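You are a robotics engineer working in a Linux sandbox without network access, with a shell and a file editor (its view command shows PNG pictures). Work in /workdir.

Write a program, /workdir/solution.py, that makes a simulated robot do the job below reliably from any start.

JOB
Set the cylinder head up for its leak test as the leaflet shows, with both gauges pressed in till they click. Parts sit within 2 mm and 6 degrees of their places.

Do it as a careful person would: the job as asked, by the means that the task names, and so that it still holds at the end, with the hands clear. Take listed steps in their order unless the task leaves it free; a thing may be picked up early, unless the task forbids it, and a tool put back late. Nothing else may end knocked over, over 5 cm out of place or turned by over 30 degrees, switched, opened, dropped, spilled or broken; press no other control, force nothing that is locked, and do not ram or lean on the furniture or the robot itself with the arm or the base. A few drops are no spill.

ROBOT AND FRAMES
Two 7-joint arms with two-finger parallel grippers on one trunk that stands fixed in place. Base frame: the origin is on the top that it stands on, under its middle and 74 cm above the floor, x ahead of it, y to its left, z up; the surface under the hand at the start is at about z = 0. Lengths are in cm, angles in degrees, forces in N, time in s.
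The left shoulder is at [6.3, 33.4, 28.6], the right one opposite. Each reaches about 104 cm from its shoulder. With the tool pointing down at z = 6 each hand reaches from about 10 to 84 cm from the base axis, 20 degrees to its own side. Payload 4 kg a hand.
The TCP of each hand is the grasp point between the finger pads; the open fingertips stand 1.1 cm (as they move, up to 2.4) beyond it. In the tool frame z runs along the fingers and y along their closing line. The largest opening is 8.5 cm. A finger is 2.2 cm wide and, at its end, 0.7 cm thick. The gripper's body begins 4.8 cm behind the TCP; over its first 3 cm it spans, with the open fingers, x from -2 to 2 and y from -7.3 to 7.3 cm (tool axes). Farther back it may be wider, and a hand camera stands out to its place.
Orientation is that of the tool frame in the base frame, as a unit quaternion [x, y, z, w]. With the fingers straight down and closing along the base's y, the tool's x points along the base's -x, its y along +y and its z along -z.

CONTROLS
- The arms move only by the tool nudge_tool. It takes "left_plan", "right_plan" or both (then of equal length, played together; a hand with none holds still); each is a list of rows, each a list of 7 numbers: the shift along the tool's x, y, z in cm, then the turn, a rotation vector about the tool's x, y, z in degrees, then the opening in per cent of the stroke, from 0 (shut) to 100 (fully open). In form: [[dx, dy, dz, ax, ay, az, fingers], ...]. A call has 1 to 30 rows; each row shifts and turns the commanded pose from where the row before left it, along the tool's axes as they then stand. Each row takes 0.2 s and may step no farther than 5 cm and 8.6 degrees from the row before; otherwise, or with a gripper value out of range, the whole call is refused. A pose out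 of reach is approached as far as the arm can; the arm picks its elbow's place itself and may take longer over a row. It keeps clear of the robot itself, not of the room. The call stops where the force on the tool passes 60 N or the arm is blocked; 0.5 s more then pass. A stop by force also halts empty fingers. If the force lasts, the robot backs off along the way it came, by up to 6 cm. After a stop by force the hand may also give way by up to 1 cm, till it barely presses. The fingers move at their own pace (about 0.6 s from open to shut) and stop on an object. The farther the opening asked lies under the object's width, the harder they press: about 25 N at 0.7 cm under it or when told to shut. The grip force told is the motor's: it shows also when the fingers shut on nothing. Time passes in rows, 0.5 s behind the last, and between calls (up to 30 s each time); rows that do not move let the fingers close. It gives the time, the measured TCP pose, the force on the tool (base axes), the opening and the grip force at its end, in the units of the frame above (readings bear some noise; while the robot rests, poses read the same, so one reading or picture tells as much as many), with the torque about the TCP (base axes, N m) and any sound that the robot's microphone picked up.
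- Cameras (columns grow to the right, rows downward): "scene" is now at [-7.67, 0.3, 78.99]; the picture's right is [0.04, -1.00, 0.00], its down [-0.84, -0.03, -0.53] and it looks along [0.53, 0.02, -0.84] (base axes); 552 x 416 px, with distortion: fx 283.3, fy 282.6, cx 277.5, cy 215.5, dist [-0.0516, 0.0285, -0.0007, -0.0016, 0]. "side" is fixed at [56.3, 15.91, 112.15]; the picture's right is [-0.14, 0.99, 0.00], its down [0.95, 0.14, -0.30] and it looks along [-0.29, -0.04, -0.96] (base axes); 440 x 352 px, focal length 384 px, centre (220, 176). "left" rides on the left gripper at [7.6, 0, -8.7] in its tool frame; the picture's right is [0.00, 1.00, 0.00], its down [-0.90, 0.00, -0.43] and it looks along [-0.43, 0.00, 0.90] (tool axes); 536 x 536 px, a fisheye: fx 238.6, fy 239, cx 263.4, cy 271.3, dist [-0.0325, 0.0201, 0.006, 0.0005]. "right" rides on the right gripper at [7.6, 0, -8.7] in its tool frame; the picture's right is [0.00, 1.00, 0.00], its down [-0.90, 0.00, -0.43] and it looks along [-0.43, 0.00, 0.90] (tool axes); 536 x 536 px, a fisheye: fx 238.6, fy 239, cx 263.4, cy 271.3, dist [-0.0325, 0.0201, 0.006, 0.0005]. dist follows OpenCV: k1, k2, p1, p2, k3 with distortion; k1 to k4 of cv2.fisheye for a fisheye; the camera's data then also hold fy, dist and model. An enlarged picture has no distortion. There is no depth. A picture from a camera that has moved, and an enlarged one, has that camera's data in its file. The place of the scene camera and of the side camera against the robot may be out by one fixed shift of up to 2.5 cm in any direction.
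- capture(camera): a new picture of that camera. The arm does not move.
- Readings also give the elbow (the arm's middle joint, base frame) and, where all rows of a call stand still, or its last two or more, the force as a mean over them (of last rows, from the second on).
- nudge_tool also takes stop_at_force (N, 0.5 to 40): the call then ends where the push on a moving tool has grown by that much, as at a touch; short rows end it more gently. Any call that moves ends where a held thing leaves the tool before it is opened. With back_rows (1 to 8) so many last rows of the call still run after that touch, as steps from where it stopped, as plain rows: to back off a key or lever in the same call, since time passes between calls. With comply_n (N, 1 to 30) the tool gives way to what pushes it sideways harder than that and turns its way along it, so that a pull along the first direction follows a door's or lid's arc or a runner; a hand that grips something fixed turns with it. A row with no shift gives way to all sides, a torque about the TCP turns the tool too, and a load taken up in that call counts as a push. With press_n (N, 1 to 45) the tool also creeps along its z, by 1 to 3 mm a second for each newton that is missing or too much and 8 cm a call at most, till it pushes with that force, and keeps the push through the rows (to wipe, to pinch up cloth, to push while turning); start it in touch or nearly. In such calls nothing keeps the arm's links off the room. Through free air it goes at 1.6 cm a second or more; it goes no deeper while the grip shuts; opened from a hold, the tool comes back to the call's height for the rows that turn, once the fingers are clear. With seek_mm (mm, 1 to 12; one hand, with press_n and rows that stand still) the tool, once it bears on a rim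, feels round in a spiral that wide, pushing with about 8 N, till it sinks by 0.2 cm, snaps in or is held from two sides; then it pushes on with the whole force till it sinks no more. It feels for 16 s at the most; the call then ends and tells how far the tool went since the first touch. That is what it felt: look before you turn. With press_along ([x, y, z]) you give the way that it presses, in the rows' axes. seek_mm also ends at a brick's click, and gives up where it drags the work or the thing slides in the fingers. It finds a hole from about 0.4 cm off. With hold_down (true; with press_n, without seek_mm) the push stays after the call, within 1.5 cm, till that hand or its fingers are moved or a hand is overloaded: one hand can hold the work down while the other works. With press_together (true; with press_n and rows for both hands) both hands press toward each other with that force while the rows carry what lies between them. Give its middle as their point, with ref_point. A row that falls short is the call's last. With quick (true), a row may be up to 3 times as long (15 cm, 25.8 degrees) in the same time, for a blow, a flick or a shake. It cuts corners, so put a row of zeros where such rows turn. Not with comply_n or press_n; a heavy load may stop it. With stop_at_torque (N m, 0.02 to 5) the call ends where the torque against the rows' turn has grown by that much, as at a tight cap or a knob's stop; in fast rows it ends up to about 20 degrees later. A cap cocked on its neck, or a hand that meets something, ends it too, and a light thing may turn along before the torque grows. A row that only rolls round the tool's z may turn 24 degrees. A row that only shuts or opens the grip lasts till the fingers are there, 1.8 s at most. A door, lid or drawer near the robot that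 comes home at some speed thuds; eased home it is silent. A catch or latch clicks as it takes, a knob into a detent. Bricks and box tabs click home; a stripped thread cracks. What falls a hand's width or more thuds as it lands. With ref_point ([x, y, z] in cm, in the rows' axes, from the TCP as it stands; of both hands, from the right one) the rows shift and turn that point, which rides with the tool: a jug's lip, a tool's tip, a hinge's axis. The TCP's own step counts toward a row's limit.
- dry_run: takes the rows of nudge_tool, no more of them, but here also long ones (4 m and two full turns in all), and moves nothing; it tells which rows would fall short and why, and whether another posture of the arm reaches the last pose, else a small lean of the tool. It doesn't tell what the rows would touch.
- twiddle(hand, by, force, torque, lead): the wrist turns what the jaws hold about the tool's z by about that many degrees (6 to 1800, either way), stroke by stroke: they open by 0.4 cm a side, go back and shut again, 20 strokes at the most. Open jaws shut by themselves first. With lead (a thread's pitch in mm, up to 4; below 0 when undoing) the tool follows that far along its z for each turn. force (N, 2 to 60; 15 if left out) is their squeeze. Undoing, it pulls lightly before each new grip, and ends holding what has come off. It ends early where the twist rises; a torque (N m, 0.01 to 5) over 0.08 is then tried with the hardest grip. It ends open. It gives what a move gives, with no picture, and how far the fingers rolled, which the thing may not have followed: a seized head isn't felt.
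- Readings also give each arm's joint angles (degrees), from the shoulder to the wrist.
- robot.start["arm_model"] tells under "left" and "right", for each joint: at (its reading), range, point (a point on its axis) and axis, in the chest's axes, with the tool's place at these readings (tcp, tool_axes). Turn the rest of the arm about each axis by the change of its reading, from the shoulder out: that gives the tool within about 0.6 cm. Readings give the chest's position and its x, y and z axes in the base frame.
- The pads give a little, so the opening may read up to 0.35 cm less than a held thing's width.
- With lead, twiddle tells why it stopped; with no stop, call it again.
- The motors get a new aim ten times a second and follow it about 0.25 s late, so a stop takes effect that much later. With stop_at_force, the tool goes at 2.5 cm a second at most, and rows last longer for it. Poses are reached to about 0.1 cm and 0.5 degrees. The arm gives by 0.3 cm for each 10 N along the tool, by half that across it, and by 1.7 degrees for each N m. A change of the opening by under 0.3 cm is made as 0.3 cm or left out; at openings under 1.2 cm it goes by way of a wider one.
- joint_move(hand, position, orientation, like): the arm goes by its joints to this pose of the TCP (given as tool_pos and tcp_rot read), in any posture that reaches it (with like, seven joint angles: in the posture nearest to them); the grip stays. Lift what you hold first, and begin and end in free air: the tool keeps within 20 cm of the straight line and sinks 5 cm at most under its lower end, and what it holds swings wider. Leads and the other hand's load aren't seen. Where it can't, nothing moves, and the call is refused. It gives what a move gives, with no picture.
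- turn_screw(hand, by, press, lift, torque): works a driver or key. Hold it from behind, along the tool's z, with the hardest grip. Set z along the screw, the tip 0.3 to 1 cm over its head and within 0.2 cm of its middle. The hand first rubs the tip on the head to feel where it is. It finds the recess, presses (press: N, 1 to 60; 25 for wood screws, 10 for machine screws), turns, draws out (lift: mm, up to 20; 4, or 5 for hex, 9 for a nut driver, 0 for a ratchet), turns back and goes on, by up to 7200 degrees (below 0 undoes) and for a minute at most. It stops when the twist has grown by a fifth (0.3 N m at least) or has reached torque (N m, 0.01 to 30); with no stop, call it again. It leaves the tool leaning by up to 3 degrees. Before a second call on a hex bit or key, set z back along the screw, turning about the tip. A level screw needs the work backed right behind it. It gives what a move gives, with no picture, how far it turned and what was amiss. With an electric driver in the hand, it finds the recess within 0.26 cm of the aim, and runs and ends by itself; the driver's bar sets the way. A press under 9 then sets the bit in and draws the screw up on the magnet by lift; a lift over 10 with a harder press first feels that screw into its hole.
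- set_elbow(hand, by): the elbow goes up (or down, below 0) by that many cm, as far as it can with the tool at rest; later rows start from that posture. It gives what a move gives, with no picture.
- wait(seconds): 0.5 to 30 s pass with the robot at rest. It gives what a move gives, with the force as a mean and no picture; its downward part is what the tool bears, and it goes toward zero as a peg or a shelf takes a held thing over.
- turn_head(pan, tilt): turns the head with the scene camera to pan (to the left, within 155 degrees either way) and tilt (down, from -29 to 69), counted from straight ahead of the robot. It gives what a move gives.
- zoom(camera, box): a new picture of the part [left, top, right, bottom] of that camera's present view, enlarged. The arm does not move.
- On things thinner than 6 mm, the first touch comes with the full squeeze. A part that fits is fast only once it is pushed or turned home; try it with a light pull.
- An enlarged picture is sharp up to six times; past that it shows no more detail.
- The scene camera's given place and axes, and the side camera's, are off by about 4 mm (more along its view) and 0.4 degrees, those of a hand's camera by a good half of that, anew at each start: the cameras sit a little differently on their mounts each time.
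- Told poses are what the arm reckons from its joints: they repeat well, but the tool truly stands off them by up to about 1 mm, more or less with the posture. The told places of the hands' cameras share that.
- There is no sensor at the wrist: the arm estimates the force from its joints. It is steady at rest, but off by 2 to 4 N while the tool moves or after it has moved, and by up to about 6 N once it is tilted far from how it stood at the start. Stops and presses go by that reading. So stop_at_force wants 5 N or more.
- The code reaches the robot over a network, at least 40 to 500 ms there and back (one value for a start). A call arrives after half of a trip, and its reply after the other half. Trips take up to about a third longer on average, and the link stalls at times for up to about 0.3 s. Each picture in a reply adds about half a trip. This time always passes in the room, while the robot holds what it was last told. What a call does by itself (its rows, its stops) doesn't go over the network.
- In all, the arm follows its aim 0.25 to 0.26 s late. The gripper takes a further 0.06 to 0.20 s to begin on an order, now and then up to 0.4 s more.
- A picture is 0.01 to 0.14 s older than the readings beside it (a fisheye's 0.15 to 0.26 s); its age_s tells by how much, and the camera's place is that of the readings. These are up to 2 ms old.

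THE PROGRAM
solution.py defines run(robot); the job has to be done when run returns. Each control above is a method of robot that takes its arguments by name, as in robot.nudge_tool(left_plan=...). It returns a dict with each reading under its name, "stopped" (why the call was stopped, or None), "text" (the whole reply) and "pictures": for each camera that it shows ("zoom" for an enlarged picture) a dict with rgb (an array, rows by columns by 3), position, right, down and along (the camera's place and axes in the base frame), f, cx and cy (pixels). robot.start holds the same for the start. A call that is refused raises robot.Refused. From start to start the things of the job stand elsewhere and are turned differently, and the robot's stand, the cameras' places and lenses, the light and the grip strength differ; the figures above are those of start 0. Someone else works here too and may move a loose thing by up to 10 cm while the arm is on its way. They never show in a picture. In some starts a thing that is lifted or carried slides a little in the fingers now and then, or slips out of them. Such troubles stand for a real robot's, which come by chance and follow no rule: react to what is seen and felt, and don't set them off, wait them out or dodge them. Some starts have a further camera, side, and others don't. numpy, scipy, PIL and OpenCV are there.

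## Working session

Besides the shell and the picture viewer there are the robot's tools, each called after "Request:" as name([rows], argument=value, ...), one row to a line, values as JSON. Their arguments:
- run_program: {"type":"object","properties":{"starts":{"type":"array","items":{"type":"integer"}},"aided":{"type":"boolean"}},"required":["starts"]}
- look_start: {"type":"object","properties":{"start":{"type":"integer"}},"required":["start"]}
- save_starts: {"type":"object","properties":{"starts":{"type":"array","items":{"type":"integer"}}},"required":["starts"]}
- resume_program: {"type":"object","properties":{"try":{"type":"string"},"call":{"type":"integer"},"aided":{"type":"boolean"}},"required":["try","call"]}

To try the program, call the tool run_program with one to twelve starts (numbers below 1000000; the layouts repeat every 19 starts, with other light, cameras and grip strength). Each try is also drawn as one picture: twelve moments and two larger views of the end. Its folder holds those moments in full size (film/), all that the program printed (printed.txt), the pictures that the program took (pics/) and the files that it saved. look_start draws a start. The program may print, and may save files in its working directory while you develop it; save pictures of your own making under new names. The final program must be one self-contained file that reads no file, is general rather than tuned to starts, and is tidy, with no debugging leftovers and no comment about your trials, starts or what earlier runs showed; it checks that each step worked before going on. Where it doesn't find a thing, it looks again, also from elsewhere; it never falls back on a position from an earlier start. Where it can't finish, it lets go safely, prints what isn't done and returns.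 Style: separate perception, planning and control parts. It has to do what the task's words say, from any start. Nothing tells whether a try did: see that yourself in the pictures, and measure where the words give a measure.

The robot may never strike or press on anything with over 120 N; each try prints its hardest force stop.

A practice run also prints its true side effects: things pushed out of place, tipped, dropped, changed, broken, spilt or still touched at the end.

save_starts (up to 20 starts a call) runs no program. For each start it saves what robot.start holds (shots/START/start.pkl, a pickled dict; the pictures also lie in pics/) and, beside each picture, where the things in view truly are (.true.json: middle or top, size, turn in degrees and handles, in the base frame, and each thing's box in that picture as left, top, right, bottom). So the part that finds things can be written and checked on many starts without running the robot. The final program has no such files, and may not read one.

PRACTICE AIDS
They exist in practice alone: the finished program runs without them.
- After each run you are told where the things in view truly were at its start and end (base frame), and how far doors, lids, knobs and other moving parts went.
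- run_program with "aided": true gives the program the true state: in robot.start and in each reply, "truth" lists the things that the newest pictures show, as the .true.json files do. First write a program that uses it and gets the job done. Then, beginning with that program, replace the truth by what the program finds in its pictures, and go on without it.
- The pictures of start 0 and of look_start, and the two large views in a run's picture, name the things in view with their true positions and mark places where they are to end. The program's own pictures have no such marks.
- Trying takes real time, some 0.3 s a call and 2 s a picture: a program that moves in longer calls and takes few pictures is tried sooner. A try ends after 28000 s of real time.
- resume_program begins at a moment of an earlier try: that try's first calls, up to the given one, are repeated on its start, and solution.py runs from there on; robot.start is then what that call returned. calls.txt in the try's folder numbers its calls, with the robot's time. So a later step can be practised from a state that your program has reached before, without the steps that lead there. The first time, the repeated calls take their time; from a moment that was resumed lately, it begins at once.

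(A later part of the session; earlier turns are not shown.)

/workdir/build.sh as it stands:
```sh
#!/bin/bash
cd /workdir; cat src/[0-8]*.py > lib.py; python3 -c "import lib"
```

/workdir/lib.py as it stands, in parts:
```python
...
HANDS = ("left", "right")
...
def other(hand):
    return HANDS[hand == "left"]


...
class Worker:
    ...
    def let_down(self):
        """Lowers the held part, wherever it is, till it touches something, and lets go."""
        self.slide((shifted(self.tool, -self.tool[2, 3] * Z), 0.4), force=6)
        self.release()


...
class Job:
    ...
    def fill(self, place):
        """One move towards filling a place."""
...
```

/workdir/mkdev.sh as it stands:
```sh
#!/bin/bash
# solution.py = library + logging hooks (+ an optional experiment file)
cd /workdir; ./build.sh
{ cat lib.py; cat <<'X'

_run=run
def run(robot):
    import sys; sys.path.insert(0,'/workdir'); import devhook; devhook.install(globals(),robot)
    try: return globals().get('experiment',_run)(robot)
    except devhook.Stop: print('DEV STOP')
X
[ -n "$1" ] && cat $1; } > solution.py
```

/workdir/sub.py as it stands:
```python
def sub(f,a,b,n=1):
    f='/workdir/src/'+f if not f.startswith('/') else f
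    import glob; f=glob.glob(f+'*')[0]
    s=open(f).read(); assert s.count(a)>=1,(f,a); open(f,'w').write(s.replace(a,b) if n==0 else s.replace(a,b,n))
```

```bash
cd /workdir && sed -n 1821,2210p lib.py
```

```text
POKES = np.vstack([np.zeros((2, 3)), turn(Z, [0, 180, 60, 240, 120, 300]) @ X])     # where a hole is felt for


class Worker:
    """Takes parts and puts them down, with one hand at a time."""

    def __init__(self, body, scout):
        self.body, self.scout = body, scout
        self.hand, self.part, self.grip = HANDS[0], None, None       # the hand at work, what it holds and how
        self.failed = []                                              # tool poses at which a grip went wrong

    @property
    def tool(self):
        return self.body.tool(self.hand)

    def load(self):
        """Points on the held part, in the tool's frame."""
        return carry(inverse(self.grip.tool), skin_of(self.part.shape)) if self.part else np.zeros((0, 3))

    def space(self, *without):
        return self.scout.space(self.hand, without, self.load())

    def check_grip(self):
        if self.part and self.body.opening(self.hand) < 0.1:
            part, self.part = self.part, None
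            self.scout.lost.setdefault(part.shape, []).append(self.tool[:3, 3])
            raise Trouble(f"the {part.shape.name} slipped out", self.tool[:3, 3])

    def slide(self, *legs, force=TOUCH):
        arrived = self.body.slide(self.hand, *legs, force=force)
        self.check_grip()
        return arrived

    def lift(self, way):
        """Moves away by a shift, also against some drag."""
        goal = shifted(self.tool, way)
        return self.slide((goal, 1.0), force=12) or self.slide((goal, 0.5), force=15)

    def swing(self, options):
        """Goes to the first of these (pose, posture) to which there is a free path; gives its number."""
        self.scout.parked.pop(self.hand, None)
        for number, (tool, posture) in enumerate(options):
            if self.body.swing(self.hand, self.space(), tool, posture):
                self.check_grip()
                return number
        raise Trouble(f"the {self.hand} arm finds no free way")

    def come_clear(self):
        """Brings the hand out into free air."""
        self.check_grip()
        for _ in range(4):
            if self.space().gaps(self.tool) < 1.2:
                self.lift(3 * (Z if self.part else unit(Z - 2 * self.tool[:3, 2])))

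    def release(self):
        """Lets go, and draws the fingers away."""
        part, self.part = self.part, None
        self.body.set_opening(self.hand, release_width(self.grip))
        self.lift(5 * Z if self.grip.firm and part.shape is not GAUGE else -5 * self.tool[:3, 2])

    def take(self, hand, picks):
        """Takes a part by the first of these picks that the arm can get to."""
        body, scout, self.hand = self.body, self.scout, hand
        body.set_opening(hand, max(pick.opening for pick in picks[:4]))
        pick = picks[self.swing([(pick.standoff, pick.posture) for pick in picks[:4]])]
        part, name = pick.part, pick.part.shape.name
        doubted = self.failures(part)
        self.failed.append(pick.tool)
        body.set_opening(hand, pick.opening)
        body.rest(hand)
        seen = spot(body.view(hand, carry(part.pose, skin_of(part.shape)), margin=1.5), part, scout.others(part))
        if seen.score < 0.5 and not doubted:
            raise Trouble(f"the {name} is not where it was", part.middle)
        move = seen.pose @ inverse(part.pose) if seen.score >= 0.5 else pose()
        tool, part.pose = move @ pick.tool, move @ part.pose
        legs = [(move @ pick.standoff, 1.0), (tool @ pose(-LAST_BIT * Z), 1.0), (tool, 0.25)]
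        if self.slide(*legs):
            body.set_opening(hand, 0)
        if not max(pick.grip.width - 0.4, 0.1) < body.opening(hand) < pick.grip.width + 0.3:
            if part.shape in TWIN and pick.grip.firm and abs(body.opening(hand) - 2 * TWIN[part.shape].radius) < 0.15:
                part.shape, part.margin = TWIN[part.shape], 1.0
            body.set_opening(hand, max(pick.opening, body.opening(hand) + 0.4))
            self.slide((legs[0][0], 1.0), force=15)
            raise Trouble(f"the {name} was not gripped", part.middle)
        self.part, self.grip = part, pick.grip
        scout.things.remove(part)
        scout.unsearched = []
        if not self.lift(pick.lift):
            raise Trouble(f"the {name} is caught", part.middle)
        body.rest(hand)
        seen = self.held([body.view(hand, carry(self.tool, self.load()), margin=1.5)], self.tool)
        if seen.score > SURE and self.has_slid(inverse(seen.pose) @ self.tool):
            self.grip = replace(self.grip, tool=inverse(seen.pose) @ self.tool)
        self.failed.pop()

    def failures(self, part):
        return sum(clearance(tool[:3, 3], part.solids()) < 3 for tool in self.failed)

    def held(self, views, tool):
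        """The held part as these views show it."""
        pads = tool @ pose((fingertip(self.grip.width) - 0.6) * Z)
        return in_hand(views, self.part.shape, tool @ inverse(self.grip.tool), pads)

    def has_slid(self, hold):
        """Whether the part lies much differently in the hand than it did."""
        shape = self.part.shape
        marks = skin_of(shape, 5.0) if shape is PLATE else np.array([0 * Z, shape.length * Z])
        return norm(carry(inverse(hold), marks) - carry(inverse(self.grip.tool), marks)).max() > 0.9

    def measure(self, place):
        """Finds the held part against its place.  Gives what sets the told poses right, and whether it has slid."""
        base, shape = self.scout.one(place.base), self.part.shape
        expected = Thing(shape, self.tool @ inverse(self.grip.tool))
        mouth = self.scout.home(place)[:3, 3] + place.clear * Z
        points = np.vstack([carry(expected.pose, skin_of(shape)), circle(mouth, 4.5)])
        screens = [solid.grown(0.2) for solid in expected.solids(opaque=True)]
        views = self.scout.both_views(self.hand, base, points[points[:, 2] > DECK - 0.5], screens)
        self.check_grip()
        for view in views:
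            view.robot += screens_of([base])
        tool = views[0].camera @ inverse(self.body.mount[self.hand])
        seen = self.held(views, tool)
        if seen.score < 0.3:
            raise Trouble(f"the {shape.name} does not show in the hand")
        hold = inverse(seen.pose) @ tool
        slid, self.grip = self.has_slid(hold), replace(self.grip, tool=hold)
        return self.tool @ inverse(tool), slid

    def line_up(self, place, put=None):
        """Brings the held part just over its place.  Gives the plan, and the tool's pose at which the part is home."""
        for _ in range(6):
            if put is None:
                puts = plan_insertions(self.space(), place, self.scout.home(place), self.grip)
                put = puts[self.swing([(put.hover, put.posture) for put in puts])]
                self.scout.park(other(self.hand), watching=True)
            told, slid = self.measure(place)
            goal = told @ put.home @ self.grip.tool
            over = shifted(goal, (place.clear + 0.7) * Z)
            length, turned = gap(self.tool, over)
            if slid:
                self.lift(HOVER * Z * (length < HOVER) + 0.1 * Z)
                put = None
            elif length < 0.6 and turned < 2:
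                return put, goal
            else:
                self.slide((shifted(over, max(self.tool[2, 3] - over[2, 3] - 1.5, 0) * Z), 1.0), (over, 0.5))
        raise Trouble(f"the {place.shape.name} cannot be lined up")

    def insert(self, place):
        """Puts the held part into its place and lets go of it there."""
        put = None
        for way in POKES:
            put, goal = self.line_up(place, put)
            goal = shifted(goal, place.play * way)
            legs = ((place.clear + 0.5, 0.3), (place.entry + 0.3, 0.4),
                    (max(place.entry - 0.8, put.short), 0.12), (put.short, 0.4))
            self.slide(*[(shifted(goal, height * Z), step) for height, step in legs], force=place.feel)
            inside = self.tool[2, 3] - goal[2, 3] < max(place.entry - 1.2, place.entry / 2, put.short + 0.4)
            if inside and not self.has_given_way(place):
                if not put.short:
                    self.push(goal, place.push)
                self.release()
                return
            self.lift(goal[:3, 3] + (place.clear + 0.7) * Z - self.tool[:3, 3])
        raise Trouble(f"the {place.shape.name} does not go in")

    def is_over(self, place):
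        """Whether a part that left the fingers now would fall into its place."""
        return norm((self.tool @ inverse(self.grip.tool) - self.scout.home(place))[:2, 3]) < 1.0

    def has_given_way(self, place):
        """Whether the held part plainly shows to have moved in the fingers instead of going into its hole."""
        if place.shape is DOWEL or (self.tool @ self.body.mount[self.hand])[2, 3] < DECK + 7:
            return False
        expected = Thing(place.shape, self.tool @ inverse(self.grip.tool))
        points, top = carry(self.tool, self.load()), place.shape.solids[-1].high[2] * Z
        self.body.rest(self.hand)
        view = self.body.view(self.hand, points[points[:, 2] > DECK - 0.5], margin=2.0)
        view.robot += screens_of([self.scout.one(place.base)])
        seen = self.held([view], self.tool)
        risen = (carry(seen.pose, top) - carry(expected.pose, top))[2]
        return seen.score > SURE and (risen > 0.7 or angle(seen.axis, expected.axis) > 15)

    def push(self, goal, force):
        """Pushes down with a force; the arm gives a little for each newton."""
        self.slide((shifted(goal, -(0.4 + 0.035 * force) * Z), 0.12), force=force)

    def press(self, place, force):
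        """Presses a part that stands in its place home with the shut fingers."""
        shape, part = place.shape, self.scout.placed[place]
        top = shape.solids[-1].high[2] + fingertip(0)
        fingers = Grip(pose(top * Z, turn(Y, 180)), 0.0)
        self.body.set_opening(self.hand, 0)
        puts = plan_puts(self.space(part), shape, fingers, part.pose[None], 1.0, 0.0, 10)
        goal = puts[self.swing([(put.hover, put.posture) for put in puts])].home @ fingers.tool
        self.slide((shifted(goal, 0.4 * Z), 0.4))
        self.push(pose(goal[:3, 3] + (self.scout.home(place) - part.pose)[2, 3] * Z, goal[:3, :3]), force)
        self.lift(5 * Z)

    def set_downs(self, space, part, grip, drop=0.9):
        return plan_set_downs(space, part, grip, self.scout.boards_for(part), drop)

    def put_down(self):
        """Lays the held part on a free spot of the bench; gives that spot."""
        space, part = self.space(), self.part
        puts = [put for drop in (0.9, 4.0) for put in self.set_downs(space, part, self.grip, drop)]
        if part.shape is not PLATE:
            puts += plan_hanging_puts(space, part, self.grip, self.scout.boards_for(part))
        put = puts[self.swing([(put.hover, put.posture) for put in puts])]
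        goal = shifted(put.home @ self.grip.tool, (put.short + 0.05) * Z)
        self.slide((shifted(goal, 1.2 * Z), 0.5), (goal, 0.2), force=6)
        self.release()
        part.pose = put.home
        self.scout.things.append(part)
        return part.middle

    def let_down(self):
        """Lowers the held part, wherever it is, till it touches something, and lets go."""
        self.slide((shifted(self.tool, -self.tool[2, 3] * Z), 0.4), force=6)
        self.release()


# =============================================================================
# Control: the job
# =============================================================================

class Job:
    """Fills the places in the leaflet's order, and works around what goes wrong."""

    MOVES, PATIENCE = 16, 12000     # the most moves for one place, and the most seconds for the whole job

    def __init__(self, robot):
        self.body = Body(robot)
        self.scout = Scout(self.body)
        self.worker = Worker(self.body, self.scout)
        self.done, self.doubt, self.unchecked, self.clicks = [], None, None, 0

    def picks(self, hand, part, place=None, ignoring=(), from_under=False):
        """Ways for a hand to take a part so that it can go to that place, or with no place to a free spot."""
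        scout, worker = self.scout, self.worker
        scout.first_look(hand)
        scout.make_room(hand, part.middle)
        space = scout.space(hand, [part, *ignoring])
        if place:
            usable = [grip for grip in grips_of(part.shape) if grip.firm]
            puts = functools.partial(plan_insertions, space, place, scout.home(place))
        else:
            usable, puts = grips_of(part.shape), functools.partial(worker.set_downs, space, part)
        yielding = [thing for thing in scout.loose() if from_under and hole_of(thing, scout.things) is None]
        overhangs = solids_of(thing for thing in scout.others(part, *ignoring, *yielding) if thing.shape not in HOLES)
        return plan_picks(space, part, usable, overhangs, puts, worker.failed)

    def clearing_picks(self, hand, part):
        """Ways to take a loose part that is in the way of a grip on this one, if need be one that is only near."""
        near = [thing for thing in self.scout.loose() if thing is not part and distance_between(thing, part) < 12]
        for pick in self.picks(hand, part, None, near)[:1] if near else ():
            points = carry(pick.tool @ pose(-np.outer((0, 3, 6), Z)), hand_points(pick.opening, 0.8))
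            for thing in sorted(near, key=lambda thing: clearance(points, thing.solids(), 12).min()):
                picks = self.picks(hand, thing)
                if picks:
                    return picks
        return []

    def moves(self, place, parts):
        """The kinds of move towards a place, the plainest first, as (hand, what plans the picks, whether direct).

        A part that cannot go there as it lies is first set aside, or else a part that is in its way; at the worst
        it is drawn out from under that.
        """
        hands, plan = (hand_for(place.shape), other(hand_for(place.shape))), functools.partial
        return ([[(hand, plan(self.picks, hand, part, goal), goal) for part in parts]
                 for hand in hands for goal in (place, None)]
                + [[(hand, plan(planner, hand, part), None) for part in parts]
                   for planner in (self.clearing_picks, plan(self.picks, from_under=True)) for hand in hands])

    def choose(self, place):
        """The hand, its picks and whether they lead straight to the place; what has failed twice comes last."""
        scout, worker = self.scout, self.worker
        parts = sorted(scout.loose(place.shape), key=lambda part: (worker.failures(part), -part.middle[2]))
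        free = [part for part in parts if not burdens(part, scout.loose(), scout.things)]
        if not free:
            parts = burdens(parts[0], scout.loose(), scout.things) + parts
        moves = self.moves(place, free or parts)
        skip = worker.failures((free or parts)[0]) // 2 % len(moves)
        for kind in moves[skip:] + moves[:skip]:
            for hand, plan, goal in kind:
                picks = plan() if free or not goal else []
                if picks:
                    return hand, picks, bool(goal)
        raise Trouble(f"no {place.shape.name} can be gripped", parts[0].middle)

    def tidy_up(self):
        """After a setback: frees the hand, and looks at what has come of it."""
        worker, scout = self.worker, self.scout
        worker.come_clear()
        if worker.part:
            scout.survey(worker.hand, worker.put_down() * (1, 1, 0), 13)
        if self.unchecked:
            self.confirm(self.unchecked)
        if self.doubt is not None:
            where, self.doubt = self.doubt, None
            scout.look_around(worker.hand, where)

    def confirm(self, place):
        """Looks whether a part has come home, presses it there if need be, and notes the place as done."""
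        scout, worker, home = self.scout, self.worker, self.scout.home(place)
        ways = [(0.15, 0.1, -1), (-0.1, -0.2, -1), (0.1, -0.15, -1), (-0.2, 0.1, -1)]
        part = scout.placed[place]
        for attempt, way in enumerate(ways):
            seen = scout.inspect(worker.hand, place, way)
            if seen is None:
                continue
            clicked = place.shape is not GAUGE or self.body.clicks > self.clicks or attempt > 1
            if seen.pose[2, 3] < home[2, 3] + (0.3 if attempt else 0.18) and clicked:
                part.pose, self.unchecked = home, None
                self.done.append(place)
                return True
            part.pose = shifted(home, (seen.pose - home)[2, 3] * Z)
            worker.press(place, place.push + 4 * attempt)
        scout.things.remove(scout.placed.pop(place))
        self.unchecked = None
        self.doubt = home[:3, 3] * (1, 1, 0) + DECK * Z
        return False

    def fill(self, place):
        """One move towards filling a place."""
        scout, worker, side = self.scout, self.worker, hand_for(place.shape)
        if not scout.things:
            scout.find_fixtures()
        for hand in reversed(HANDS):
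            if hand not in scout.calibrated:
                scout.calibrate(hand)
        self.tidy_up()
        if place in self.done:
            return
        scout.first_look(side)
        if not scout.search(place.shape):
            raise Trouble(f"no {place.shape.name} was found")
        hand, picks, direct = self.choose(place)
        worker.take(hand, picks)
        if direct:
            part, self.clicks = worker.part, self.body.clicks
            try:
                worker.insert(place)
            except Trouble as trouble:
                if worker.part or not worker.is_over(place):
                    raise
                print(f"Setback: {trouble} just over its place")
            part.pose = scout.home(place)
            scout.things.append(part)
            scout.placed[place], self.unchecked = part, place
            self.confirm(place)

    def run(self):
        for place in PLACES:
            for _ in range(self.MOVES):
                if place in self.done or self.body.readings["time"] > self.PATIENCE:
                    break
                try:
                    self.fill(place)
                except Trouble as trouble:
                    print("Setback:", trouble)
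                    self.doubt = self.doubt if trouble.where is None else trouble.where
            if place not in self.done:
                break
        self.finish()

    def finish(self):
        """Lets go of what is still held, takes the hands clear and tells what is not done."""
        self.doubt = self.unchecked = None
        steps = [self.tidy_up, lambda: self.worker.part and self.worker.let_down(),
                 *(functools.partial(self.scout.park, hand) for hand in HANDS)]
        for step in steps:
            try:
                step()
            except Trouble as trouble:
                print("Setback:", trouble)
        undone = [place.shape.name for place in PLACES if place not in self.done]
        print("Not done: " + ", ".join(undone) if undone else "The head is set up for its leak test.")


def run(robot):
    Job(robot).run()
```

```bash
cd /workdir && cp -r src tmp/src_ctx7 && python3 - <<'E'
import glob,re
for f in sorted(glob.glob('src/[0-8]*.py')):
    s=open(f).read().strip('\n')+'\n'
    if not f.startswith('src/85'): s+='\n\n'
    open(f,'w').write(s)
from sub import sub
sub('85','''                try:
                    self.fill(place)
                except Trouble as trouble:
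                    print("Setback:", trouble)
                    self.doubt = self.doubt if trouble.where is None else trouble.where
            if place not in self.done:
''','''                self.attempt(self.fill, place)
            if place not in self.done:
''')
sub('85','''    def run(self):
''','''    def attempt(self, step, *arguments):
        """Runs a step; a fit or a plan that comes up empty is a setback like any other."""
        try:
            step(*arguments)
        except (Trouble, ValueError, IndexError) as trouble:
            print("Setback:", trouble)
            if getattr(trouble, "where", None) is not None:
                self.doubt = trouble.where

    def run(self):
''')
sub('85','''        steps = [self.tidy_up, lambda: self.worker.part and self.worker.let_down(),
                 *(functools.partial(self.scout.park, hand) for hand in HANDS)]
        for step in steps:
            try:
                step()
            except Trouble as trouble:
                print("Setback:", trouble)
''','''        self.attempt(self.tidy_up)
        if self.worker.part:
            self.attempt(self.worker.let_down)
        for hand in HANDS:
            self.attempt(self.scout.park, hand)
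''')
E
./mkdev.sh; grep -n -B3 "^# ====" lib.py | grep -v "====" | head -60; tail -50 lib.py; python3 -m pyflakes lib.py 2>&1 | head
```

```text
17-from scipy.spatial.transform import Rotation
18-
19-
21-# Geometry
--
221-    return result
222-
223-
225-# Models: the shapes of the job's things and of the robot's hand
--
421-             Box((3.5, -4.8, -17.4), (8.3, 4.8, -14.3))]
422-
423-
425-# Perception: pictures, and fitting outlines to them
--
700-    return Thing(shape, where, support(views, shape, where, screens, max(reaches[-1], 0.06)))
701-
702-
704-# Perception: finding the things of the job
--
1000-    return best
1001-
1002-
1004-# Planning: arm postures and free paths
--
1212-    return [entry[1:] for entry in sorted(found, key=lambda entry: entry[0])]
1213-
1214-
1216-# Planning: where each part belongs, and how to take it and put it down
--
1481-    return found
1482-
1483-
1485-# Control: the robot's hands and cameras
--
1587-                    own + [arm.column for arm in self.arms.values()], self.metal[hand])
1588-
1589-
1591-# Control: looking over the bench
--
1817-        return seen if seen.score > FAINT and norm((seen.pose - home)[:2, 3]) < 0.4 else None
1818-
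1819-
1821-# Control: handling the parts
--
2043-        self.release()
2044-
2045-
2047-# Control: the job
        if not scout.search(place.shape):
            raise Trouble(f"no {place.shape.name} was found")
        hand, picks, direct = self.choose(place)
        worker.take(hand, picks)
        if direct:
            part, self.clicks = worker.part, self.body.clicks
            try:
                worker.insert(place)
            except Trouble as trouble:
                if worker.part or not worker.is_over(place):
                    raise
                print(f"Setback: {trouble} just over its place")
            part.pose = scout.home(place)
            scout.things.append(part)
            scout.placed[place], self.unchecked = part, place
            self.confirm(place)

    def attempt(self, step, *arguments):
        """Runs a step; a fit or a plan that comes up empty is a setback like any other."""
        try:
            step(*arguments)
        except (Trouble, ValueError, IndexError) as trouble:
            print("Setback:", trouble)
            if getattr(trouble, "where", None) is not None:
                self.doubt = trouble.where

    def run(self):
        for place in PLACES:
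            for _ in range(self.MOVES):
                if place in self.done or self.body.readings["time"] > self.PATIENCE:
                    break
                self.attempt(self.fill, place)
            if place not in self.done:
                break
        self.finish()

    def finish(self):
        """Lets go of what is still held, takes the hands clear and tells what is not done."""
        self.doubt = self.unchecked = None
        self.attempt(self.tidy_up)
        if self.worker.part:
            self.attempt(self.worker.let_down)
        for hand in HANDS:
            self.attempt(self.scout.park, hand)
        undone = [place.shape.name for place in PLACES if place not in self.done]
        print("Not done: " + ", ".join(undone) if undone else "The head is set up for its leak test.")


def run(robot):
    Job(robot).run()
python3.13: No module named pyflakes
```

Request:
run_program(starts=[319,307,419,420,423,424], aided=true)

```text
start 319: the program ran to its end; ended at 719 s after 323 calls; force stops 0; side effects: none; picture: runs/024_start319/film.png
truly, at the start (base frame, cm): intake valve middle [31.0, 41.8, 4.8], turned -90.0 degrees; intake valve middle [37.0, 36.6, 4.8], turned -90.0 degrees; intake valve middle [31.0, 31.4, 4.8], turned -90.0 degrees; intake valve middle [37.0, 26.2, 4.8], turned -90.0 degrees; exhaust valve middle [37.0, 41.8, 4.8], turned -90.0 degrees; exhaust valve middle [22.7, 39.3, 0.8], turned -53.0 degrees; exhaust valve middle [41.6, 48.5, 0.8], turned 1.0 degrees; exhaust valve middle [25.4, 27.0, 4.4], turned 7.0 degrees; deck dowel middle [38.6, -12.0, 1.3], turned 129.0 degrees; deck dowel middle [28.7, -11.2, 0.6], turned 180.0 degrees; test plate middle [43.0, -28.0, 3.6], turned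 -42.0 degrees; vacuum gauge middle [24.9, -44.0, 2.1], turned 149.0 degrees; vacuum gauge middle [24.9, -35.2, 2.7], turned -93.0 degrees; test head middle [32.5, 5.0, 5.3], turned -90.0 degrees; leak test leaflet middle [62.1, 13.6, 13.3], turned -88.0 degrees; valve board middle [34.0, 34.0, 1.7], turned -90.0 degrees
truly, at the end (base frame, cm): intake valve middle [31.2, -31.0, 2.4], turned 82.0 degrees; intake valve middle [34.9, 13.4, 11.3], turned -23.0 degrees; intake valve middle [34.6, -2.5, 6.0], turned -141.0 degrees; intake valve middle [34.6, 1.5, 6.0], turned -132.0 degrees; exhaust valve middle [37.0, 41.8, 4.8], turned -90.0 degrees; exhaust valve middle [22.7, 39.3, 0.8], turned -53.0 degrees; exhaust valve middle [41.6, 48.5, 0.8], turned 1.0 degrees; exhaust valve middle [25.4, 27.0, 4.4], turned 7.0 degrees; deck dowel middle [38.6, -12.0, 1.3], turned 129.0 degrees; deck dowel middle [28.7, -11.2, 0.6], turned 180.0 degrees; test plate middle [42.8, -28.0, 3.7], turned -42.0 degrees; vacuum gauge middle [24.9, -44.0, 2.1], turned 149.0 degrees; vacuum gauge middle [24.9, -35.2, 2.7], turned -93.0 degrees; test head middle [32.5, 5.0, 5.3], turned -90.0 degrees; valve board middle [34.0, 34.0, 1.7], turned -90.0 degrees; leak test leaflet middle [62.1, 13.6, 13.3], turned -88.0 degrees
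Setback: the intake valve slipped out
Setback: the intake valve slipped out
Setback: the intake valve slipped out
DEV STOP

start 307: the program ran to its end; ended at 1130 s after 553 calls; force stops 0; side effects: none; picture: runs/024_start307/film.png
truly, at the start (base frame, cm): intake valve middle [21.6, 44.7, 4.4], turned 168.0 degrees; intake valve middle [16.8, 25.9, 0.9], turned -4.0 degrees; intake valve middle [21.0, 31.4, 4.8], turned -90.0 degrees; intake valve middle [27.0, 26.2, 4.8], turned -90.0 degrees; exhaust valve middle [27.0, 41.8, 4.8], turned -90.0 degrees; exhaust valve middle [21.0, 36.6, 4.8], turned -90.0 degrees; exhaust valve middle [27.0, 31.4, 4.8], turned -90.0 degrees; exhaust valve middle [21.0, 26.2, 4.8], turned -90.0 degrees; deck dowel middle [19.7, -18.6, 1.7], turned -97.0 degrees; deck dowel middle [19.1, -23.1, 1.7], turned -97.0 degrees; test plate middle [29.8, -37.2, 3.7], turned 71.0 degrees; vacuum gauge middle [18.3, -29.5, 2.7], turned -97.0 degrees; vacuum gauge middle [17.4, -37.0, 2.7], turned -97.0 degrees; leak test leaflet middle [50.6, 9.6, 13.3], turned -85.0 degrees; test head middle [22.5, 5.0, 5.3], turned -90.0 degrees; gauge board middle [25.4, -29.4, 0.7], turned -97.0 degrees
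truly, at the end (base frame, cm): intake valve middle [24.6, 8.5, 6.0], turned -57.0 degrees; intake valve middle [16.8, 25.9, 0.9], turned -4.0 degrees; intake valve middle [24.5, 1.5, 6.0], turned -126.0 degrees; intake valve middle [24.5, -2.6, 6.0], turned -126.0 degrees; exhaust valve middle [20.4, -2.6, 6.0], turned 146.0 degrees; exhaust valve middle [20.5, 1.5, 6.0], turned -132.0 degrees; exhaust valve middle [42.2, 6.8, 4.3], turned -81.0 degrees; exhaust valve middle [20.5, 8.5, 6.0], turned -110.0 degrees; deck dowel middle [19.7, -18.6, 1.7], turned -97.0 degrees; deck dowel middle [19.1, -23.1, 1.7], turned -97.0 degrees; test plate middle [29.8, -37.2, 3.7], turned 71.0 degrees; vacuum gauge middle [18.3, -29.5, 2.7], turned -97.0 degrees; vacuum gauge middle [17.4, -37.0, 2.7], turned -97.0 degrees
Setback: the intake valve slipped out
Setback: the intake valve slipped out
Setback: the exhaust valve slipped out
Setback: the exhaust valve slipped out
The head is set up for its leak test.

start 419: the program ran to its end; ended at 1140 s after 618 calls; force stops 0; side effects: none; picture: runs/024_start419/film.png
truly, at the start (base frame, cm): intake valve middle [22.9, 52.4, 4.8], turned -87.0 degrees; intake valve middle [29.2, 47.6, 4.8], turned -87.0 degrees; intake valve middle [23.5, 42.0, 4.8], turned -87.0 degrees; intake valve middle [33.9, 36.9, 2.6], turned 174.0 degrees; exhaust valve middle [28.9, 52.7, 4.8], turned -87.0 degrees; exhaust valve middle [23.2, 47.2, 4.8], turned -87.0 degrees; exhaust valve middle [29.5, 42.4, 4.8], turned -87.0 degrees; exhaust valve middle [18.1, 35.0, 4.4], turned 55.0 degrees; deck dowel middle [24.9, -1.5, 1.3], turned 161.0 degrees; deck dowel middle [28.0, -15.4, 1.7], turned -81.0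 degrees; test plate middle [42.8, -29.1, 3.7], turned -82.0 degrees; vacuum gauge middle [29.0, -21.8, 2.7], turned -81.0 degrees; vacuum gauge middle [30.2, -29.2, 2.7], turned -81.0 degrees; test head middle [27.5, 15.0, 5.3], turned -90.0 degrees; valve board middle [26.3, 44.8, 1.7], turned -87.0 degrees; leak test leaflet middle [56.3, 21.6, 13.3], turned -92.0 degrees
truly, at the end (base frame, cm): intake valve middle [29.6, 18.4, 6.0], turned -170.0 degrees; intake valve middle [29.5, 11.6, 6.0], turned -162.0 degrees; intake valve middle [29.5, 7.4, 6.0], turned -129.0 degrees; intake valve middle [29.6, 22.6, 6.0], turned -111.0 degrees; exhaust valve middle [25.5, 18.4, 6.0], turned -129.0 degrees; exhaust valve middle [25.5, 11.5, 6.0], turned -144.0 degrees; exhaust valve middle [25.5, 7.4, 6.0], turned -156.0 degrees; exhaust valve middle [25.5, 22.5, 6.0], turned 39.0 degrees; deck dowel middle [23.5, 26.4, 10.9], turned -169.0 degrees; deck dowel middle [31.5, 3.6, 10.9], turned -68.0 degrees; test plate middle [27.5, 15.1, 12.9], turned -90.0 degrees; vacuum gauge middle [27.5, 8.9, 14.1], turned -41.0 degrees; vacuum gauge middle [27.5, 21.3, 14.1], turned 52.0 degrees
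The head is set up for its leak test.

start 420: the program ran to its end; ended at 1134 s after 627 calls; force stops 0; side effects: none; picture: runs/024_start420/film.png
truly, at the start (base frame, cm): intake valve middle [22.9, 49.6, 3.4], turned 6.0 degrees; intake valve middle [30.6, 39.5, 4.8], turned -103.0 degrees; intake valve middle [23.6, 35.8, 4.8], turned -103.0 degrees; intake valve middle [28.2, 29.4, 4.8], turned -103.0 degrees; exhaust valve middle [31.2, 50.6, 0.8], turned -143.0 degrees; exhaust valve middle [24.8, 40.9, 4.8], turned -103.0 degrees; exhaust valve middle [29.4, 34.5, 4.8], turned -103.0 degrees; exhaust valve middle [22.4, 30.8, 4.8], turned -103.0 degrees; deck dowel middle [19.6, -36.4, 1.3], turned 30.0 degrees; deck dowel middle [43.2, -17.6, 1.3], turned -166.0 degrees; test plate middle [35.1, -19.7, 3.7], turned -89.0 degrees; vacuum gauge middle [24.1, -20.8, 2.7], turned -89.0 degrees; vacuum gauge middle [24.2, -28.3, 2.7], turned -89.0 degrees; valve board middle [27.1, 37.7, 1.7], turned -103.0 degrees; leak test leaflet middle [56.5, 20.2, 13.3], turned -89.0 degrees; test head middle [27.5, 10.0, 5.3], turned -90.0 degrees
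truly, at the end (base frame, cm): intake valve middle [29.6, 17.5, 6.0], turned -124.0 degrees; intake valve middle [29.6, 13.4, 6.0], turned -165.0 degrees; intake valve middle [29.6, 6.5, 6.0], turned -152.0 degrees; intake valve middle [29.6, 2.5, 6.0], turned -146.0 degrees; exhaust valve middle [25.5, 17.5, 6.0], turned -5.0 degrees; exhaust valve middle [25.4, 13.4, 6.0], turned -143.0 degrees; exhaust valve middle [25.4, 6.5, 6.0], turned -155.0 degrees; exhaust valve middle [25.5, 2.4, 6.0], turned -99.0 degrees; deck dowel middle [23.5, 21.4, 10.9], turned 162.0 degrees; deck dowel middle [31.5, -1.4, 10.9], turned -131.0 degrees; test plate middle [27.4, 10.0, 12.9], turned -90.0 degrees; vacuum gauge middle [27.5, 16.2, 14.1], turned -17.0 degrees; vacuum gauge middle [27.4, 3.8, 14.1], turned -46.0 degrees
Setback: the right arm finds no free way
The head is set up for its leak test.

start 423: the program ran to its end; ended at 1254 s after 690 calls; force stops 0; side effects: none; picture: runs/024_start423/film.png
truly, at the start (base frame, cm): intake valve middle [26.9, 47.4, 0.9], turned -50.0 degrees; intake valve middle [37.0, 36.6, 4.8], turned -90.0 degrees; intake valve middle [31.0, 31.4, 4.8], turned -90.0 degrees; intake valve middle [34.0, 23.3, 4.4], turned -100.0 degrees; exhaust valve middle [39.3, 52.1, 0.8], turned -143.0 degrees; exhaust valve middle [26.2, 38.9, 0.8], turned -163.0 degrees; exhaust valve middle [37.0, 31.4, 4.8], turned -90.0 degrees; exhaust valve middle [14.5, 22.3, 0.8], turned -100.0 degrees; deck dowel middle [31.0, -11.6, 1.3], turned -144.0 degrees; deck dowel middle [29.5, -21.0, 1.7], turned -90.0 degrees; test plate middle [48.0, -28.2, 3.6], turned -48.0 degrees; vacuum gauge middle [29.5, -27.5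, 2.7], turned -90.0 degrees; vacuum gauge middle [24.7, -39.6, 2.3], turned 118.0 degrees; test head middle [32.5, 5.0, 5.3], turned -90.0 degrees; valve board middle [34.0, 34.0, 1.7], turned -90.0 degrees; leak test leaflet middle [61.4, 13.7, 13.3], turned -87.0 degrees
truly, at the end (base frame, cm): intake valve middle [34.6, 12.6, 6.0], turned -151.0 degrees; intake valve middle [34.6, -2.6, 6.0], turned -162.0 degrees; intake valve middle [34.5, 1.6, 6.0], turned -135.0 degrees; intake valve middle [34.5, 8.5, 6.0], turned -117.0 degrees; exhaust valve middle [30.5, 8.5, 6.0], turned -96.0 degrees; exhaust valve middle [30.4, 1.5, 6.0], turned 90.0 degrees; exhaust valve middle [30.5, -2.5, 6.0], turned -152.0 degrees; exhaust valve middle [30.4, 12.6, 6.0], turned 18.0 degrees; deck dowel middle [28.5, 16.4, 10.9], turned -116.0 degrees; deck dowel middle [36.5, -6.4, 10.9], turned -75.0 degrees; test plate middle [32.5, 5.0, 12.9], turned 90.0 degrees; vacuum gauge middle [32.6, -1.2, 14.1], turned -95.0 degrees; vacuum gauge middle [32.5, 11.2, 14.1], turned 120.0 degrees
Setback: the intake valve slipped out just over its place
The head is set up for its leak test.

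start 424: the program ran to its end; ended at 1104 s after 587 calls; force stops 0; side effects: none; picture: runs/024_start424/film.png
truly, at the start (base frame, cm): intake valve middle [27.2, 49.2, 4.8], turned -101.0 degrees; intake valve middle [37.3, 43.8, 2.5], turned -73.0 degrees; intake valve middle [25.2, 39.0, 4.8], turned -101.0 degrees; intake valve middle [30.6, 28.8, 3.1], turned -16.0 degrees; exhaust valve middle [37.3, 49.3, 0.8], turned -158.0 degrees; exhaust valve middle [26.2, 44.1, 4.8], turned -101.0 degrees; exhaust valve middle [34.3, 37.4, 4.4], turned 29.0 degrees; exhaust valve middle [24.2, 33.8, 4.8], turned -101.0 degrees; deck dowel middle [32.1, -36.3, 1.3], turned -93.0 degrees; deck dowel middle [34.8, -6.5, 1.3], turned -177.0 degrees; test plate middle [35.5, -21.5, 3.7], turned -90.0 degrees; vacuum gauge middle [24.5, -22.5, 2.7], turned -90.0 degrees; vacuum gauge middle [19.9, -33.5, 2.3], turned -127.0 degrees; test head middle [27.5, 10.0, 5.3], turned -90.0 degrees; valve board middle [28.6, 40.9, 1.7], turned -101.0 degrees; leak test leaflet middle [55.5, 20.5, 13.3], turned -85.0 degrees
truly, at the end (base frame, cm): intake valve middle [29.5, 6.6, 6.0], turned 167.0 degrees; intake valve middle [29.6, 17.6, 6.0], turned 33.0 degrees; intake valve middle [29.6, 2.4, 6.0], turned -159.0 degrees; intake valve middle [29.6, 13.5, 6.0], turned 100.0 degrees; exhaust valve middle [25.5, 17.6, 6.0], turned -43.0 degrees; exhaust valve middle [25.5, 6.5, 6.0], turned -172.0 degrees; exhaust valve middle [25.5, 13.4, 6.0], turned -21.0 degrees; exhaust valve middle [25.4, 2.4, 6.0], turned -160.0 degrees; deck dowel middle [31.5, -1.4, 10.9], turned -33.0 degrees; deck dowel middle [23.6, 21.4, 10.9], turned -146.0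 degrees; test plate middle [27.6, 10.0, 12.9], turned -90.0 degrees; vacuum gauge middle [27.5, 3.8, 14.1], turned -67.0 degrees; vacuum gauge middle [27.6, 16.2, 14.1], turned 22.0 degrees
The head is set up for its leak test.
```

```bash
cd /workdir; grep -n "TROUBLE\|INJECT\|SURVEY\|found\|Traceback" runs/024_start319/trace.txt | cut -c1-220 | head -60; grep -n -B12 -A12 "TROUBLE" runs/024_start420/trace.txt | cut -c1-200
```

```text
27: 171.3 SURVEY left [34.05 34.06  0.  ] 24 | call 60 real 82
35: 217.1   found v 12l 13l 14l 15l 16l [4, 4] ['e 0.87/0.37 [22.6 39.5  0.8] 83', 'e 0.86/0.46 [25.3 27.2  4.4] 180', 'e 0.84/0.43 [41.6 48.5  0.8] 83', 'i 0.80/0.52 [37.  36.7  4.8] 1', 'i 0.79/0.54 [36.9 26.2  4.8] 0'
49: 277.9 INJECT DROP intake valve 1.0 [35.75 -1.23 25.7 ]
52: 282.7 !! TROUBLE the intake valve slipped out
54: 282.7 SURVEY left [32.46  5.07 10.59] 16 | call 114 real 209
60: 321.0   found v 19l 20l 21l 22l 23l [1, 0] [] t79
98: 436.0 INJECT DROP intake valve 1.0 [33.6   2.49 25.66]
101: 440.8 !! TROUBLE the intake valve slipped out
103: 440.8 SURVEY left [32.46  5.07 10.59] 16 | call 200 real 366
109: 476.1   found v 35l 36l 37l 38l 39l [2, 0] ['i 0.83/0.01 [43.7 -0.6  4.4] 180'] t65
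154: 618.6 SURVEY left [51. 45.  0.] 13 | call 288 real 527
160: 649.1   found v 51l 52l 53l 54l 55l [1, 0] [] t77
174: 714.5 INJECT DROP intake valve 1.0 [33.81 12.25 24.65]
177: 719.2 !! TROUBLE the intake valve slipped out
246- 710.1   picks dowel [ 19.34 -36.57   1.3 ] 0 18 w1.2 pitch 30 op 2.8 cost 2.1 z[-0.48 -0.13 -0.87] lift [0. 0. 4.] t9.8
247- 710.1 TAKE right  | call 413 real 602
248- 739.3     nudge r [24.48 -5.09 22.94] F [ 0. -2. -2.] op 2.8 rows 1   
249- 742.7     joint r [ 23.81 -29.75  14.05] F [-1. -0.  0.] op 2.8 dq 0   
250- 744.8     joint r [ 23.33 -35.5    8.84] F [-1.  1.  1.] op 2.8 dq 0   
251- 745.5     nudge r [ 23.32 -35.49   8.83] F [-1.  1.  1.] op 2.8 rows 1   
252- 746.6   spot v 95r dowel 0.59 [ 19.39 -36.62   1.3 ] d [ 0.05 -0.04 -0.  ] 0.0
253- 750.9     nudge r [ 20.39 -36.35   3.64] F [-1.  1.  1.] op 2.8 rows 15   
254- 752.1     nudge r [ 20.4  -36.34   3.64] F [-1.  1.  1.] op 1.2 rows 1   
255- 754.3     nudge r [ 20.39 -36.38   7.65] F [-1.  1. -1.] op 1.2 rows 5   
256- 756.4   in_hand v 96r 0.77 tip [ 20.26 -36.6    4.27] d [0.94 0.09 0.26] turn 14.3 lean 14.3 | reg t1.7
257- 756.4 INSERT dowel | call 425 real 615
258: 756.4 !! TROUBLE the right arm finds no free way
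259- 756.4 FILL dowel | call 425 real 615
260- 756.4 PUT_DOWN | call 425 real 615
261- 761.8     joint r [ 38.16 -38.14  10.81] F [-2. -2. -0.] op 1.2 dq 0   
262- 763.2     joint r [ 50.6  -23.05   7.67] F [-2. -2.  1.] op 1.2 dq 2   
263- 766.4     nudge r [ 50.56 -23.06   3.4 ] F [ 0. -0.  2.] op 1.2 rows 13   
264- 767.4     nudge r [ 50.57 -23.09   3.27] F [ 0. -1.  0.] op 2.16 rows 1   
265- 769.9     nudge r [ 50.6  -23.02   8.28] F [-1. -0. -0.] op 2.16 rows 6   
266- 769.9 SURVEY right [ 51. -24.   0.] 13 | call 430 real 623
267- 772.5     joint r [ 51.13 -16.31  17.05] F [-2.  0. -1.] op 2.16 dq 1   
268- 777.8     joint r [ 44.74 -17.94  16.55] F [2. 2. 1.] op 2.16 dq 4   
269- 782.2     joint r [ 54.94 -24.99  18.2 ] F [ 0. -1.  0.] op 2.16 dq 1   
270- 788.9     joint r [ 48.11 -20.56  18.12] F [-0. -1. -2.] op 2.16 dq 3   
```

```bash
cd /workdir && echo "SAME=8; LIMIT=3600" > tmp/exp_long.py && ./mkdev.sh tmp/exp_long.py && tail -3 solution.py; df -h /workdir | tail -1; du -sh runs
```

```text
    try: return globals().get('experiment',_run)(robot)
    except devhook.Stop: print('DEV STOP')
SAME=8; LIMIT=3600
/dev/vda        252G   16G   66G  20% /
15G	runs
```

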